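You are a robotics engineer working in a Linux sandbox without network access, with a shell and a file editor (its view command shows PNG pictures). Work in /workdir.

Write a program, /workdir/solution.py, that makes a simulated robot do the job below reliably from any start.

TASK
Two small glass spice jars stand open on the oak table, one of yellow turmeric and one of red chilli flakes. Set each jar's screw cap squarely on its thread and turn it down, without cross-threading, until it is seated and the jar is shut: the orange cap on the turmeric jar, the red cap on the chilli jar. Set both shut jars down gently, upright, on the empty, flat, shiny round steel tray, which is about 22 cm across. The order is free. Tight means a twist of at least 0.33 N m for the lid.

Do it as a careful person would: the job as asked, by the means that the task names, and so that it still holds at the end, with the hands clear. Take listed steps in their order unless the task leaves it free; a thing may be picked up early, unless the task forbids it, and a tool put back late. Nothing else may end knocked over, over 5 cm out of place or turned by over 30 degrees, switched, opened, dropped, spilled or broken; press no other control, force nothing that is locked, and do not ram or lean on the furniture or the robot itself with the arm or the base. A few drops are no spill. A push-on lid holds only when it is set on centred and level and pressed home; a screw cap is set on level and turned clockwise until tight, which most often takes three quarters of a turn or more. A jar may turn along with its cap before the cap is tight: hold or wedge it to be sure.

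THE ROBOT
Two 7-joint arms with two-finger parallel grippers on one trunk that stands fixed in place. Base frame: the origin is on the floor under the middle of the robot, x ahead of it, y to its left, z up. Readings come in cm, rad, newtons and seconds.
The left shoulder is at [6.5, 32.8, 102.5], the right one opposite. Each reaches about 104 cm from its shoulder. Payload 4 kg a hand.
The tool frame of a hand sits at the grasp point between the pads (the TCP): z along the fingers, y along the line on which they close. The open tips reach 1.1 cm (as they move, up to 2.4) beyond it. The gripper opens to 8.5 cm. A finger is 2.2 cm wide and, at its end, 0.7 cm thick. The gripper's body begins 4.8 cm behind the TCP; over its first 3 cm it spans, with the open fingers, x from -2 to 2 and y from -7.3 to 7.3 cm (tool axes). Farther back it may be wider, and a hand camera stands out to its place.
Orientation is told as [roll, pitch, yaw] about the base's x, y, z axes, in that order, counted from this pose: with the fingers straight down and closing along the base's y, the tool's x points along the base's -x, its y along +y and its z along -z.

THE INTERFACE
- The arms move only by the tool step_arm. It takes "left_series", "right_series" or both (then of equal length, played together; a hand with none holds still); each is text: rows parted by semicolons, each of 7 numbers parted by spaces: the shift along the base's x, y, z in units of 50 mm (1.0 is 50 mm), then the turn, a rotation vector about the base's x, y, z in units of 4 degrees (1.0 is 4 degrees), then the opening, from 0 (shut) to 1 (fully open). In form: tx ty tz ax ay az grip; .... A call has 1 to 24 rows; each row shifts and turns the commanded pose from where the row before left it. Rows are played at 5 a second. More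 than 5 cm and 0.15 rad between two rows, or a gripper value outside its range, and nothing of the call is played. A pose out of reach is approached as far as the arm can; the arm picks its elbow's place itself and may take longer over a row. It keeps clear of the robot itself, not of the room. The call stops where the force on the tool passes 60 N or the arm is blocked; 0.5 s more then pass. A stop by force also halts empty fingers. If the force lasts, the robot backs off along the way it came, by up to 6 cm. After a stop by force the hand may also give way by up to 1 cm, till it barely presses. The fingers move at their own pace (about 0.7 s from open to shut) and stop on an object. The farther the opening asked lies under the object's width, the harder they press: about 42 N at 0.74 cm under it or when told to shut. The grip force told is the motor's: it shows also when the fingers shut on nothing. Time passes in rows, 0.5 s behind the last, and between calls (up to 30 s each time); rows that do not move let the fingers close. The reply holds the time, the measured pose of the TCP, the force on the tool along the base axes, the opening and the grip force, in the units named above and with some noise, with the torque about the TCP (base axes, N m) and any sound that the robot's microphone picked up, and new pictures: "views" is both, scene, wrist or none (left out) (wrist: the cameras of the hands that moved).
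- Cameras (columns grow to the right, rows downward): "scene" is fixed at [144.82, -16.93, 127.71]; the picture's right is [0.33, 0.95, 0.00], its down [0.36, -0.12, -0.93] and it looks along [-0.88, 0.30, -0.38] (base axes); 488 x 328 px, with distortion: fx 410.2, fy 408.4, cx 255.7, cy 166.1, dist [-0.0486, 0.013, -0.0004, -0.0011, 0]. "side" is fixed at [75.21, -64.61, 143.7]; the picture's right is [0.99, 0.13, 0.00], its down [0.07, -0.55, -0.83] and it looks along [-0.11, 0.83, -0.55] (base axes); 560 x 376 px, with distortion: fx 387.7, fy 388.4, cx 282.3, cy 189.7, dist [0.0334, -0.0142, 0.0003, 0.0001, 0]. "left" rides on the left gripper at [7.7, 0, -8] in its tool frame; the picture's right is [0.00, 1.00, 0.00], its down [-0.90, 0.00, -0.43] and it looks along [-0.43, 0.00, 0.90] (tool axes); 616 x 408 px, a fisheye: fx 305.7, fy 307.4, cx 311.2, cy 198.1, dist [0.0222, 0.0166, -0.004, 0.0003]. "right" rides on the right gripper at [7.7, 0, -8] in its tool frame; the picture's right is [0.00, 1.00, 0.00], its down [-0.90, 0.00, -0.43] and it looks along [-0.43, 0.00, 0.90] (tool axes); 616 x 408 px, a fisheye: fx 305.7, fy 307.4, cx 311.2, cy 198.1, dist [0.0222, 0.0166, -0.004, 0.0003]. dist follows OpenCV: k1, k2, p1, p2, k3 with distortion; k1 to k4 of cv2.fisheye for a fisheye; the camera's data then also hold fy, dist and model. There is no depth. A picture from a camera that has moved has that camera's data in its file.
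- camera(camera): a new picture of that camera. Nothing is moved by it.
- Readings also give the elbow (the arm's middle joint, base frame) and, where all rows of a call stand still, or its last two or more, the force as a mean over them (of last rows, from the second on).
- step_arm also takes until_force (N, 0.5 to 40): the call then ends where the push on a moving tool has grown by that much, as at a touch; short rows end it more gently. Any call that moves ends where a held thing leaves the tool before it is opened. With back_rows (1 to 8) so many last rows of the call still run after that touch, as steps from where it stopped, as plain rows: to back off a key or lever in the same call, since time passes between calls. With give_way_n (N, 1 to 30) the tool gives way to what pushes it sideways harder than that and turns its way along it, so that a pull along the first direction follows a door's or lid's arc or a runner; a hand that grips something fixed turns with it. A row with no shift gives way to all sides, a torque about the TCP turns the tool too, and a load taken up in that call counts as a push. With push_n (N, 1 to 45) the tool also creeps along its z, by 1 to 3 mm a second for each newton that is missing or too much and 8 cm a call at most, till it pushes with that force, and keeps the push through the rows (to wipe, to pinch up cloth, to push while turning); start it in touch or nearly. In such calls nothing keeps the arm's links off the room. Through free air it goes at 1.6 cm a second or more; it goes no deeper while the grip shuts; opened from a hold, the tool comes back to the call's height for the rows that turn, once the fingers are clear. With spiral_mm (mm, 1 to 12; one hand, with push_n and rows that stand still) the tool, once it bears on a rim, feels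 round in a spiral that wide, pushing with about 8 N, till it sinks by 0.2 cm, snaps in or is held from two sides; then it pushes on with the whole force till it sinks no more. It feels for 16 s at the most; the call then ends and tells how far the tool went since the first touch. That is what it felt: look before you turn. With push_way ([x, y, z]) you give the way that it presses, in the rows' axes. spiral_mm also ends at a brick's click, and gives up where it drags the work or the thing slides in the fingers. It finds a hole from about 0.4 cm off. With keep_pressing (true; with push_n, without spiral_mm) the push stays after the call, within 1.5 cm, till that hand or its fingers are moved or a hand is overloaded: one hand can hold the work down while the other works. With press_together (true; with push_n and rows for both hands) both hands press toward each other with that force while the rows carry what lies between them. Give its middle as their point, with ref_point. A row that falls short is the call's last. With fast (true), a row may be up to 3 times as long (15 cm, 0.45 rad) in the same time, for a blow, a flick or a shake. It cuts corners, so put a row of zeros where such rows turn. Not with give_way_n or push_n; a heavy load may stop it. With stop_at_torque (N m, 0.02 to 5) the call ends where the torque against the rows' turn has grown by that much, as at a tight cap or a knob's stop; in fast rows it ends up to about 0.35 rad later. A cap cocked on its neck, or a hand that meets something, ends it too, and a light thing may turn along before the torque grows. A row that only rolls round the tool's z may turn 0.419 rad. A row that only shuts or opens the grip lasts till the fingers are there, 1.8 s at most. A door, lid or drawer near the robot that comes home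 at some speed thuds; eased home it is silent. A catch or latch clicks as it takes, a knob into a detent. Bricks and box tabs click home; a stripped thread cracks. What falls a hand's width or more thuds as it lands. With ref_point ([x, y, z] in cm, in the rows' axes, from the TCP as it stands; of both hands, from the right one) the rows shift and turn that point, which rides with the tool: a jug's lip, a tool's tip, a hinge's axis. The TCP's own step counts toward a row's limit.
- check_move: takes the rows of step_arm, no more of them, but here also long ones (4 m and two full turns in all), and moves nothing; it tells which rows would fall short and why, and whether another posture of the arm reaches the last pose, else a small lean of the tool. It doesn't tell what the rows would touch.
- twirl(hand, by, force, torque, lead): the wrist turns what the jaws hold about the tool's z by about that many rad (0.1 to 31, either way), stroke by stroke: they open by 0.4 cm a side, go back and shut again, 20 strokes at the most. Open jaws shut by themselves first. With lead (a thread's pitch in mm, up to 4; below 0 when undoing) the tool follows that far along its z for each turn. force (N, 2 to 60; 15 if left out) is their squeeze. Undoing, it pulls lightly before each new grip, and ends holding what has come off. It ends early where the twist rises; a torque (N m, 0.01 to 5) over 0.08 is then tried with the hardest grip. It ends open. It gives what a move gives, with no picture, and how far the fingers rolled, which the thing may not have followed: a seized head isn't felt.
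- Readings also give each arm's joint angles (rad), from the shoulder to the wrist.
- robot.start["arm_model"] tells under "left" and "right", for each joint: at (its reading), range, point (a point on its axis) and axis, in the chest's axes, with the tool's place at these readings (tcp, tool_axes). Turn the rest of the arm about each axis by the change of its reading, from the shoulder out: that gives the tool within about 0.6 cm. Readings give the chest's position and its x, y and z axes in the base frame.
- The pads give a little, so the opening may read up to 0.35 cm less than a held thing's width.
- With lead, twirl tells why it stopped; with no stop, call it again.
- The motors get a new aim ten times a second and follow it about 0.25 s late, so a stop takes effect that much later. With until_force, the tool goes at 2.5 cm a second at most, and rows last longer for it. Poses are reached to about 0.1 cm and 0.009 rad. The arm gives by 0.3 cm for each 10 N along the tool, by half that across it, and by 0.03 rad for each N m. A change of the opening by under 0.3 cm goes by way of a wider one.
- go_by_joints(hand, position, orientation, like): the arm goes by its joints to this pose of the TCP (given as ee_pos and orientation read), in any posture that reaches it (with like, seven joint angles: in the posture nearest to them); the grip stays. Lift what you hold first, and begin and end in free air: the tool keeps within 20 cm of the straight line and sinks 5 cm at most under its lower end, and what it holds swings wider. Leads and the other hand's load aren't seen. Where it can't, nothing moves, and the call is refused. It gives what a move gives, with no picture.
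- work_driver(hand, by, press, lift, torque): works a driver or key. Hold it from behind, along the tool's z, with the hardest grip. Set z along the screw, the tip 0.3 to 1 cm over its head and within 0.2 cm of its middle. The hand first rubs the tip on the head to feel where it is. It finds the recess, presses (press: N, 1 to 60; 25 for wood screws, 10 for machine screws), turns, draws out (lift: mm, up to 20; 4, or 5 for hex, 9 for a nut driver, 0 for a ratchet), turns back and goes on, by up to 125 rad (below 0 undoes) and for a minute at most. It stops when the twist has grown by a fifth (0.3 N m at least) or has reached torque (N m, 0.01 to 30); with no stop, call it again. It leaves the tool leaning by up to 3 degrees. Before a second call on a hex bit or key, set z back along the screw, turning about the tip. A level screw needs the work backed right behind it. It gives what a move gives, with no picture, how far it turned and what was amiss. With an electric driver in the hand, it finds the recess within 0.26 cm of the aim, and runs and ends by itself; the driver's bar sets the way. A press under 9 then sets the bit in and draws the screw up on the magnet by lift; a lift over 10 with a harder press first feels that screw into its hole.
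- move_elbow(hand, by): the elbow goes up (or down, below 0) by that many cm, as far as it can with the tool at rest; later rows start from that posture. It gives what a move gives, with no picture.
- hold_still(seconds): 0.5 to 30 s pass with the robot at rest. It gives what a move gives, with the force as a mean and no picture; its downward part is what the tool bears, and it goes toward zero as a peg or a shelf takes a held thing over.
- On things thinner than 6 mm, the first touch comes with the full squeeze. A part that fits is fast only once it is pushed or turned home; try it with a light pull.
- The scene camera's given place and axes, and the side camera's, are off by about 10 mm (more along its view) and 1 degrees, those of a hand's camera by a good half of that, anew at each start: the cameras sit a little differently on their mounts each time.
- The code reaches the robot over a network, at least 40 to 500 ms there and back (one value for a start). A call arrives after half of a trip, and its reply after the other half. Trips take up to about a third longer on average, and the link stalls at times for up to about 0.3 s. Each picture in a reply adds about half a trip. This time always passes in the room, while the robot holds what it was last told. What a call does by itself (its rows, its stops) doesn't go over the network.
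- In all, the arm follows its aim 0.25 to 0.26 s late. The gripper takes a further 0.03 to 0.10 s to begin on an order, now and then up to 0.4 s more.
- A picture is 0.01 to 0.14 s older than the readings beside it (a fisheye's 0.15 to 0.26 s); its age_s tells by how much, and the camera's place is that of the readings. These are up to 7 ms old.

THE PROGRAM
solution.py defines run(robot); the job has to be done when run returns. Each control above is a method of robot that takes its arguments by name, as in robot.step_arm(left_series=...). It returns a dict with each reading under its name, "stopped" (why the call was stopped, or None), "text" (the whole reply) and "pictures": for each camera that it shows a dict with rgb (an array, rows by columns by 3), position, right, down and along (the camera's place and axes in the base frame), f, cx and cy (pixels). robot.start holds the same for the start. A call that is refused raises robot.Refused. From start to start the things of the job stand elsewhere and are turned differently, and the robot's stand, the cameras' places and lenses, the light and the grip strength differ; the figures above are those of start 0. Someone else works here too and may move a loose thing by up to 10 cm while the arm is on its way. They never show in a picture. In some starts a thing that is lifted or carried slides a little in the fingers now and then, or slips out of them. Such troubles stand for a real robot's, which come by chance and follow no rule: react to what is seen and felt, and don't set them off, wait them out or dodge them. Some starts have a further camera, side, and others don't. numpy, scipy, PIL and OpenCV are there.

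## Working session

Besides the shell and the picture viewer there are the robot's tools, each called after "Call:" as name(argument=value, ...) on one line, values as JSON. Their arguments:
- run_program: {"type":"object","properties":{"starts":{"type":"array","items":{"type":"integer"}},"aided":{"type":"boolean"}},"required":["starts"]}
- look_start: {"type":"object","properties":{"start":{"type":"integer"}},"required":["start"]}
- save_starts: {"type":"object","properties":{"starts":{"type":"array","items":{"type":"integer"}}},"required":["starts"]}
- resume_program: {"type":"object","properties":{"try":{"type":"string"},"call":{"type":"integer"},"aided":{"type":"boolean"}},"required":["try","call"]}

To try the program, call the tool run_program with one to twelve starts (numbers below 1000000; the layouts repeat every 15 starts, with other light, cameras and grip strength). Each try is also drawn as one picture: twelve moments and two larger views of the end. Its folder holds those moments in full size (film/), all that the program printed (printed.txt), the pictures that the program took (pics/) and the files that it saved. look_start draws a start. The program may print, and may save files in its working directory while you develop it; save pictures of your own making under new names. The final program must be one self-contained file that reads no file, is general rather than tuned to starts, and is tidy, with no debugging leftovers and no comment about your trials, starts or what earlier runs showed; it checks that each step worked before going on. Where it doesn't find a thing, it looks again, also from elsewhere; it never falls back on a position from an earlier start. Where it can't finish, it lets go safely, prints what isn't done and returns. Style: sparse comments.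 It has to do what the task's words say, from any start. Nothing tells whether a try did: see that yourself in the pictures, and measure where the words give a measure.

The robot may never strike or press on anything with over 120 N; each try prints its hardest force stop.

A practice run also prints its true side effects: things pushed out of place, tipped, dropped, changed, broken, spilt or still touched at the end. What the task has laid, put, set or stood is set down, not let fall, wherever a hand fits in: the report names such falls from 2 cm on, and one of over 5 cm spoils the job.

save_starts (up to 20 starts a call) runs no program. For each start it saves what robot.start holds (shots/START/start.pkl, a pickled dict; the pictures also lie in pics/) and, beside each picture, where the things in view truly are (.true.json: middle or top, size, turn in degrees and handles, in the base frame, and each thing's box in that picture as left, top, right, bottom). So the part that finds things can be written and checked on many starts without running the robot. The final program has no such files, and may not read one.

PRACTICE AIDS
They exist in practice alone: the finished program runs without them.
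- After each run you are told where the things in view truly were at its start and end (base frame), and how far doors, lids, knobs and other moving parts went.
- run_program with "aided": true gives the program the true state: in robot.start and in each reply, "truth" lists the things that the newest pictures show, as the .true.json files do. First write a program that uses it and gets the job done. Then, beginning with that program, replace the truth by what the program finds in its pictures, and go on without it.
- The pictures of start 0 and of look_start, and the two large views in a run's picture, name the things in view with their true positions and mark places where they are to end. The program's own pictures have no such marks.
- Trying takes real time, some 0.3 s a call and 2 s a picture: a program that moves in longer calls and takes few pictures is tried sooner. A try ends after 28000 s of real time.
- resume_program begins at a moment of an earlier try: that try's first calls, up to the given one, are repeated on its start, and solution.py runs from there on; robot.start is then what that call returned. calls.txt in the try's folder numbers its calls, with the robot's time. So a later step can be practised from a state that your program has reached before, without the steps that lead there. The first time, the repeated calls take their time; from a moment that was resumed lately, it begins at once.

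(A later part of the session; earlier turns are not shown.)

View /workdir/dev/z.png

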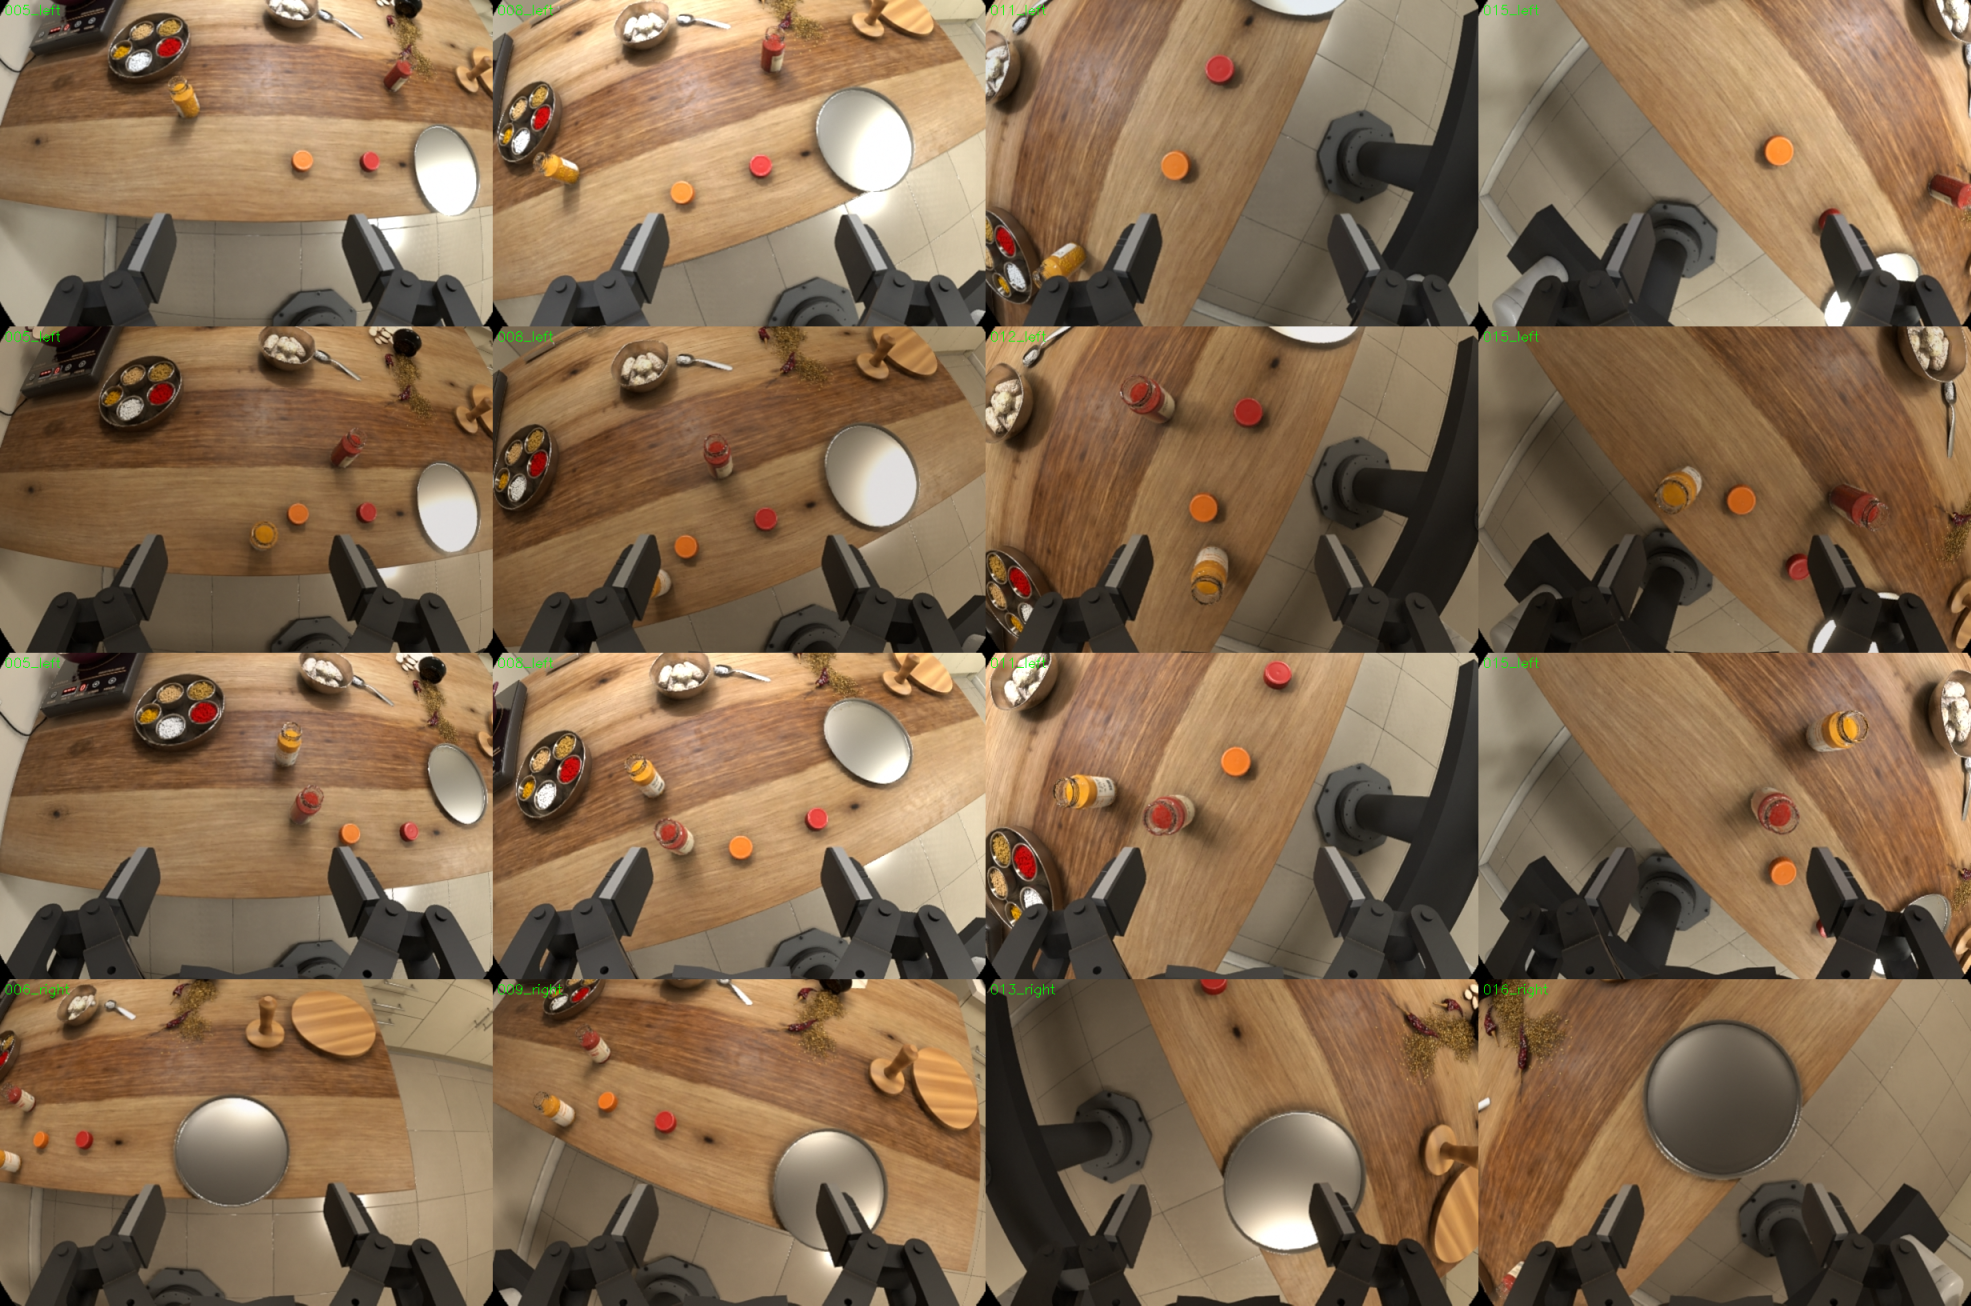

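```bash
cd /workdir; mkdir -p src; cat > src/00_head.py <<'EOF'
"""Screw the caps on two spice jars and stand the jars on the steel tray.

One hand holds a jar from the side while the other brings its cap from above.
Lengths are in cm and angles in degrees, unless a name says otherwise.
"""
import itertools

import cv2
import numpy as np
from scipy.optimize import least_squares, minimize
from scipy.spatial.transform import Rotation

JAR_R, JAR_H, SHUT_H = 2.15, 10.0, 10.4
CAP_R, CAP_H = 1.95, 1.8
TRAY_R, TRAY_H = 10.9, 1.2
UP = np.array([0.0, 0.0, 1.0])
norm = np.linalg.norm


def turn(rotvec):
    return Rotation.from_rotvec(rotvec).as_matrix()


EOF
cat > src/10_view.py <<'EOF'
# ---------------------------------------------------------------- pictures

def fisheye(points, lens):
    """Pixels of points that are given in the camera's own axes."""
    fx, fy, cx, cy, k = lens
    x, y, z = np.moveaxis(points, -1, 0)
    r = np.hypot(x, y)
    t = np.arctan2(r, z)
    t2 = t * t
    s = t * (1 + t2 * (k[0] + t2 * (k[1] + t2 * (k[2] + t2 * k[3])))) / np.maximum(r, 1e-9)
    s = np.where(t < 1.35, s, 1e3)
    return np.stack([cx + fx * x * s, cy + fy * y * s], -1)


def sample(image, uv):
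    flat = uv.reshape(-1, 2).astype(np.float32)
    rows = -(-len(flat) // 1024)
    padded = np.zeros((rows * 1024, 2), np.float32)
    padded[:len(flat)] = flat
    out = cv2.remap(image, padded.reshape(rows, 1024, 2), None, cv2.INTER_LINEAR)
    return out.reshape(rows * 1024, -1)[:len(flat)].reshape(uv.shape[:-1] + image.shape[2:])


def plane(centre, half, step, z):
    xs = centre[0] + np.arange(-half[0], half[0] + step / 2, step)
    ys = centre[1] + np.arange(-half[1], half[1] + step / 2, step)
    x, y = np.meshgrid(xs, ys, indexing="ij")
    return np.stack([x, y, np.full_like(x, z)], -1)


class View:
    """A hand camera's picture; `mount` is the shift and turn by which the camera sits askew."""

    def __init__(self, hand, picture, tcp, axes, width, mount):
        self.hand, self.rgb = hand, np.ascontiguousarray(picture["rgb"])
        self.tcp, self.tool = tcp, axes
        self.lens = (picture["f"], picture["fy"], picture["cx"], picture["cy"], picture["dist"])
        self.told_place = np.array(picture["position"], float)
        told = np.column_stack([picture[k] for k in ("right", "down", "along")])
        self.told_axes = Rotation.from_matrix(told).as_matrix()
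        self.remount(mount)
        self.clear = self.beside_fingers(width)

    def remount(self, mount):
        self.place = self.told_place + self.told_axes @ mount[:3]
        self.axes = self.told_axes @ turn(mount[3:])

    def project(self, points):
        return fisheye((points - self.place) @ self.axes, self.lens)

    def rays(self, uv):
        """Directions, in the camera's own axes, in which these pixels look."""
        fx, fy, cx, cy, k = self.lens
        a = (np.asarray(uv, float) - [cx, cy]) / [fx, fy]
        r = np.maximum(norm(a, axis=-1), 1e-9)
        t = r.copy()
        for _ in range(12):
            t2 = t * t
            t = r / (1 + t2 * (k[0] + t2 * (k[1] + t2 * (k[2] + t2 * k[3]))))
        return np.concatenate([a * (np.sin(t) / r)[..., None], np.cos(t)[..., None]], -1)

    def on_plane(self, rays, z):
        d = rays @ self.axes.T
        return self.place + d * ((z - self.place[2]) / np.minimum(d[..., 2], -1e-3))[..., None]

    def outline(self, points):
        return cv2.convexHull(np.clip(self.project(points), -3000, 3000).astype(np.int32))

    def beside_fingers(self, width):
        mask = np.zeros(self.rgb.shape[:2], np.uint8)
        w, tip = width / 2, tip_reach(width)
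        parts = [(1.25, (w - 0.05, w + 1.35), (tip - 4.0, tip + 0.1)),
                 (2.1, (w - 0.3, w + 3.4), (tip - 6.2, tip - 3.7)),
                 (2.1, (0.0, 7.5), (-7.0, -4.6))]
        for (x, ys, zs), side in itertools.product(parts, (-1, 1)):
            corners = np.array(list(itertools.product((-x, 0, x), side * np.array(ys), zs)))
            cv2.fillConvexPoly(mask, self.outline(self.tcp + corners @ self.tool.T), 1)
        clear = 1.0 - mask.astype(np.float32)
        clear[:2] = clear[-2:] = clear[:, :2] = clear[:, -2:] = 0
        return clear

    def grain(self, points):
        """The picture laid on a grid of points, with only its fine texture left; and where it is valid."""
        uv = self.project(points)
        grey = np.log(sample(self.rgb.astype(np.float32).mean(2), uv) + 8)
        valid = (sample(self.clear, uv) > 0.99) & (norm(points - self.place, axis=-1) < 75)
        fine = cv2.GaussianBlur(grey, (0, 0), 1.0) - cv2.GaussianBlur(grey, (0, 0), 5)
        return fine / np.sqrt(cv2.GaussianBlur(fine * fine, (0, 0), 8) + 1e-5), valid


def tip_reach(width):
    return float(np.interp(width, [0, 3.9, 6.0, 8.5], [2.4, 2.25, 1.95, 1.1]))


# ---------------------------------------------------------------- camera mounts and table height

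def match_grain(views, z, step, patch, search):
    """Pairs of rays, from two views each, that meet the same spot of the table's grain."""
    centre = np.mean([v.place for v in views], 0) + [16, 0, 0]
    grid = plane(centre, (32, 62), step, z)
    flat = [v.grain(grid) for v in views]
    r, s = round(patch / step), round(search / step)
    inside = [cv2.erode(ok.astype(np.uint8), np.ones((2 * r + 9,) * 2), borderValue=0) for _, ok in flat]
    found = []
    for a, b in itertools.combinations(range(len(views)), 2):
        spots, pitch = [], round(3.0 / step)
        for i, j in np.argwhere((inside[a] & inside[b])[::pitch, ::pitch]) * pitch:
            if min(i, j) < r + s or i + r + s >= grid.shape[0] or j + r + s >= grid.shape[1]:
                continue
            fit = cv2.matchTemplate(flat[b][0][i - r - s:i + r + s + 1, j - r - s:j + r + s + 1],
                                    flat[a][0][i - r:i + r + 1, j - r:j + r + 1], cv2.TM_CCOEFF_NORMED)
            _, best, _, (v, u) = cv2.minMaxLoc(fit)
            if best < 0.6 or not (0 < u < 2 * s and 0 < v < 2 * s):
                continue
            near = fit[u - 1:u + 2, v - 1:v + 2].astype(float)
            slope = np.array([near[2, 1] - near[0, 1], near[1, 2] - near[1, 0]]) / 2
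            skew = (near[0, 2] + near[2, 0] - near[0, 0] - near[2, 2]) / 4
            bend = np.array([[2 * best - near[2, 1] - near[0, 1], skew],
                             [skew, 2 * best - near[1, 2] - near[1, 0]]])
            if np.linalg.eigvalsh(bend)[0] < 0.004:
                continue
            shift = (np.array([u - s, v - s]) + np.linalg.solve(bend, slope)) * step
            weight = np.linalg.cholesky(bend / np.trace(bend))
            spots.append((grid[i, j], grid[i, j] + [*shift, 0], weight))
        if len(spots) > 5:
            pa, pb, weights = map(np.array, zip(*spots))
            va, vb = views[a], views[b]
            found.append((va, (pa - va.place) @ va.axes, vb, (pb - vb.place) @ vb.axes, weights))
    return found


def calibrate(views):
    """Both mounts and the table's height that make all views agree on the grain, or None."""
    def misfit(x, pairs, spread):
        for v in views:
            v.remount(x[:6] if v.hand == "left" else x[6:12])
        gaps = [np.einsum("ni,nij->nj", (va.on_plane(ra, x[12]) - vb.on_plane(rb, x[12]))[:, :2], w).ravel()
                for va, ra, vb, rb, w in pairs]
        return np.concatenate(gaps + [spread * x[:12] / np.tile([1.5] * 3 + [0.03] * 3, 2)])

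    def agreement(z):
        grid = plane(np.mean([v.place for v in views], 0) + [16, 0, 0], (25, 50), 0.6, z)
        flat = [v.grain(grid) for v in views]
        return np.mean(np.concatenate([(a * b)[va & vb] for (a, va), (b, vb) in itertools.combinations(flat, 2)]))

    top = min(v.tcp[2] for v in views)
    x = np.append(np.zeros(12), max(np.arange(top - 42, top - 11, 1.5), key=agreement))
    for step, patch, search, spreads in ((0.2, 3.6, 3.6, (0.5, 0.15)), (0.125, 2.2, 0.8, (0.06,)),
                                         (0.125, 2.2, 0.4, (0.025,))):
        pairs = match_grain(views, x[12], step, patch, search)
        if sum(len(p[1]) for p in pairs) < 150:
            return None
        for spread in spreads:
            x = least_squares(misfit, x, args=(pairs, spread), loss="cauchy", f_scale=spread,
                              x_scale="jac", max_nfev=40).x
        gaps = np.abs(misfit(x, pairs, 0)[:-12])
    calibrate.info = (len(gaps) // 2, np.median(gaps))  # DEV
    if np.median(gaps) > 0.06:
        return None
    return {"left": x[:6], "right": x[6:12]}, x[12]


EOF
cat > dev/load.py <<'EOF'
import glob, pickle, time, os, sys
import numpy as np
np.set_printoptions(precision=3, suppress=True, linewidth=200)
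for f in sorted(glob.glob('/workdir/src/[0-8]*.py')):
    exec(compile(open(f).read(), f, 'exec'))
def load_survey(d):
    S = pickle.load(open(d + '/shots.pkl', 'rb'))
    views = [View(s['cam'], s['pic'], *s['pose'], 8.5, np.zeros(6)) for s in S]
    T = {}
    for s in S:
        for t in s['truth']:
            T[(t['name'], tuple(t['centre']))] = 1
    truth = {}
    lids = sorted([c for n, c in T if n == 'lid'], key=lambda c: c[1])
    truth['red cap'], truth['orange cap'] = np.array(lids[0]), np.array(lids[-1])
    for n, c in T:
        if n in ('turmeric jar', 'chilli jar'): truth[n] = np.array(c)
        if n == 'masala box lid': truth['tray'] = np.array(c)
    return views, truth
EOF
cat > dev/t1.py <<'EOF'
exec(open('/workdir/dev/load.py').read())
out={}
for d in sorted(glob.glob('runs/011_start*')):
    views, truth = load_survey(d)
    t=time.time(); r = calibrate(views)
    print(d[9:], 'L', r[0]['left'][:3], np.degrees(r[0]['left'][3:]), 'R', r[0]['right'][:3], np.degrees(r[0]['right'][3:]), 'z %.3f' % r[1], '%d %.3f' % calibrate.info, '%.1fs' % (time.time()-t))
    out[d]=r
pickle.dump(out,open('dev/cal011.pkl','wb'))
EOF
python3 dev/t1.py
```

```text
start0 L [0.646 0.333 0.077] [-0.412 -0.029 -0.295] R [-0.017  0.449 -0.534] [ 0.435  0.35  -0.955] z 85.081 2843 0.019 5.2s
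start1 L [-0.748  0.091 -0.719] [-0.129  0.02  -0.453] R [0.011 0.425 0.37 ] [-0.232  0.41  -0.002] z 85.114 2790 0.012 5.1s
start10 L [ 0.263 -0.001 -0.333] [-0.217 -0.394 -0.153] R [ 0.547 -0.065  0.713] [ 0.303  0.523 -0.135] z 85.061 2609 0.018 5.0s
start11 L [0.403 0.652 0.016] [ 0.251 -0.097  0.248] R [-0.415 -0.367  0.41 ] [ 0.06  -0.185 -0.179] z 85.101 3088 0.016 5.1s
start13 L [ 0.394 -0.672 -0.05 ] [-0.207  0.044  0.05 ] R [ 0.68  -0.139  0.093] [-0.553  0.711 -0.094] z 84.975 2445 0.021 5.0s
start14 L [ 0.006 -0.464 -0.212] [-0.06   0.121  0.163] R [0.125 0.231 0.13 ] [ 0.122 -0.248 -0.79 ] z 85.006 2926 0.014 5.0s
start2 L [-0.409 -0.313  0.008] [-0.134 -0.616 -0.445] R [0.467 0.517 1.199] [ 0.078  0.473 -0.268] z 85.101 2735 0.019 5.0s
start3 L [ 0.364 -0.081 -0.914] [-0.267 -0.474 -0.435] R [-0.609  0.199 -0.07 ] [-0.239 -0.386  0.14 ] z 85.121 2943 0.016 5.2s
start5 L [ 0.234  0.301 -0.473] [-0.323  0.083  0.628] R [-0.18  -0.08   0.113] [ 0.628 -0.579 -0.124] z 85.133 2908 0.016 5.3s
start6 L [ 0.053 -0.183 -0.396] [ 0.24   0.093 -0.167] R [-0.433  0.167  0.999] [ 0.166 -0.191 -0.62 ] z 85.083 2888 0.014 5.7s
start7 L [ 0.086  0.157 -0.876] [ 0.34  -0.626 -0.219] R [ 0.266 -0.043 -0.752] [0.049 0.498 0.539] z 85.206 3026 0.015 5.3s
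start8 L [-0.319 -0.25   0.56 ] [ 0.039 -0.354 -0.588] R [-0.572 -0.367 -0.13 ] [-0.011  0.385 -0.045] z 85.051 2533 0.018 5.1s
```

```bash
cd /workdir; cat > dev/t2.py <<'EOF'
exec(open('/workdir/dev/load.py').read())
cal=pickle.load(open('dev/cal011.pkl','rb'))
W=900
img=np.full((W,2*W,3),255,np.uint8)
cols={'red cap':(0,0,255),'orange cap':(0,140,255),'chilli jar':(160,0,160),'turmeric jar':(0,200,200),'tray':(200,100,0),'wood':(90,90,90)}
rng=np.random.default_rng(0)
for d in sorted(glob.glob('runs/011_start*')):
    views, truth = load_survey(d)
    for v in views:
        v.remount(cal[d][0][v.hand])
        g=plane([76,10],(12,50),1.0,85).reshape(-1,3)
        ok=np.ones(len(g),bool)
        for n,c in truth.items(): ok&=norm(g[:,:2]-c[:2],axis=1)>(14 if n=='tray' else 5 if 'cap' in n else 14)
        uv=v.project(g[ok]); uv=uv[sample(v.clear,uv)>.99]
        if len(uv)<50: continue
        wood=sample(v.rgb.astype(np.float32),uv); med=np.median(wood,0)
        S={'wood':wood[rng.choice(len(wood),40)]}
        for n,c in truth.items():
            z={'c':86.6,'j':91.7,'t':85.2}[n.split()[-1][0]]; r={'c':1.3,'j':1.2,'t':6}[n.split()[-1][0]]
            P=np.c_[c[:2]+rng.uniform(-r,r,(12,2)),np.full(12,z)]
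            uv=v.project(P); uv=uv[sample(v.clear,uv)>.99]
            if len(uv): S[n]=sample(v.rgb.astype(np.float32),uv)
        for n,c in S.items():
            for k,cc in enumerate((c,c/med*np.array([160,120,80.]))):
                mx=cc.max(1); mn=cc.min(1); sat=(mx-mn)/mx
                hue=np.degrees(np.arctan2(np.sqrt(3)*(cc[:,1]-cc[:,2]),2*cc[:,0]-cc[:,1]-cc[:,2]))
                for h,s in zip(hue,sat): cv2.circle(img,(int((h+20)/80*W)%W+k*W,int(W-s*W)),1,cols[n],-1)
for k in (0,1):
  for h in range(-20,60,10): cv2.putText(img,str(h),(int((h+20)/80*W)+k*W,W-5),0,0.5,(0,0,0))
for s in np.arange(0,1,.1): cv2.putText(img,'%.1f'%s,(0,int(W-s*W)),0,0.5,(0,0,0))
cv2.imwrite('dev/z.png',img)
EOF
python3 dev/t2.py
```

```text
(no output)
```

View /workdir/dev/z.png

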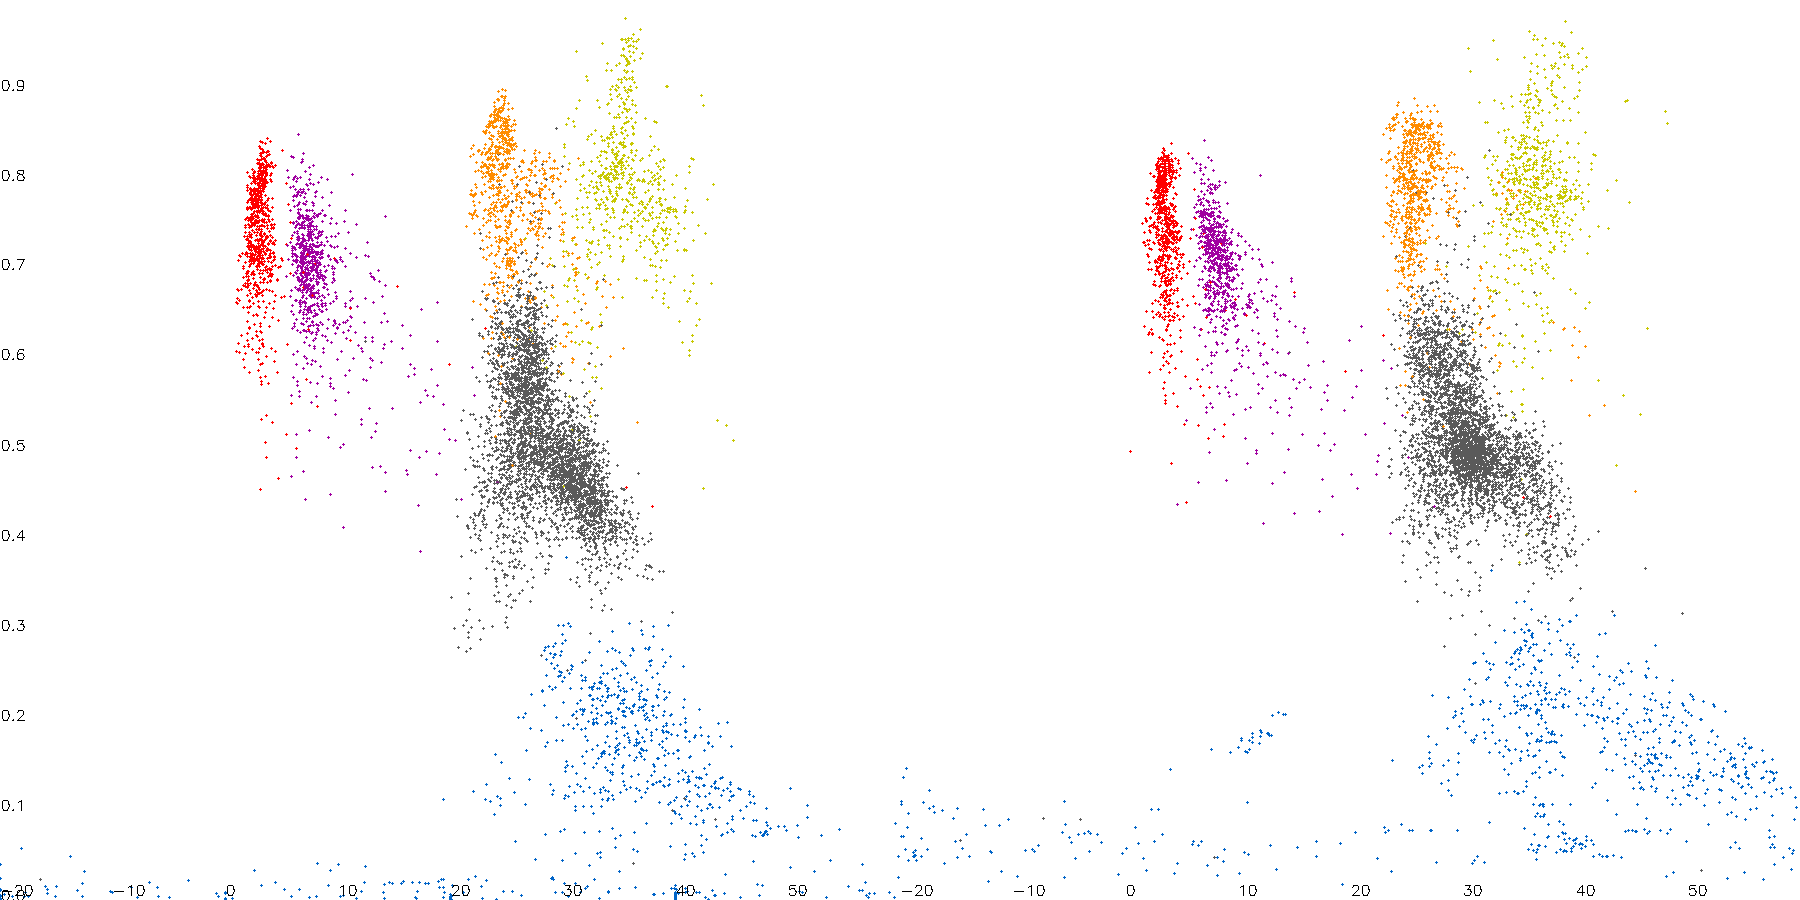

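```bash
cd /workdir; cat > dev/t3.py <<'EOF'
exec(open('/workdir/dev/load.py').read())
cal=pickle.load(open('dev/cal011.pkl','rb'))
rows=[]
for s in (0,6,10,13):
    d=f'runs/011_start{s}'
    views, truth = load_survey(d)
    for v in views: v.remount(cal[d][0][v.hand])
    g=plane([78,5],(34,64),0.2,cal[d][1])
    flat=[v.grain(g) for v in views]
    best=np.zeros(g.shape[:2],np.float32); cnt=np.zeros_like(best)
    B=lambda a: cv2.GaussianBlur(a,(0,0),5)
    for (a,va),(b,vb) in itertools.combinations(flat,2):
        m=(va&vb).astype(np.float32)
        n=B(a*b*m)/np.sqrt(B(a*a*m)*B(b*b*m)+1e-6)*(B(m)>0.9)
        best=np.maximum(best,n); cnt+=n>0.6
    acc=[]
    for v in views:
        uv=v.project(g); im=sample(v.rgb.astype(np.float32),uv); im[sample(v.clear,uv)<.99]=np.nan; acc.append(im)
    im=np.nan_to_num(np.nanmedian(acc,0))[:,:,::-1].astype(np.uint8)
    f=lambda a: cv2.cvtColor((np.clip(a,0,1)*255).astype(np.uint8),cv2.COLOR_GRAY2BGR)
    rows.append(np.hstack([x[::-1,::-1] for x in (im,f((best-0.4)/0.5),f(cnt/3))]))
cv2.imwrite('dev/z.png',np.vstack(rows))
EOF
python3 dev/t3.py 2>/dev/null
```

```text
(no output)
```

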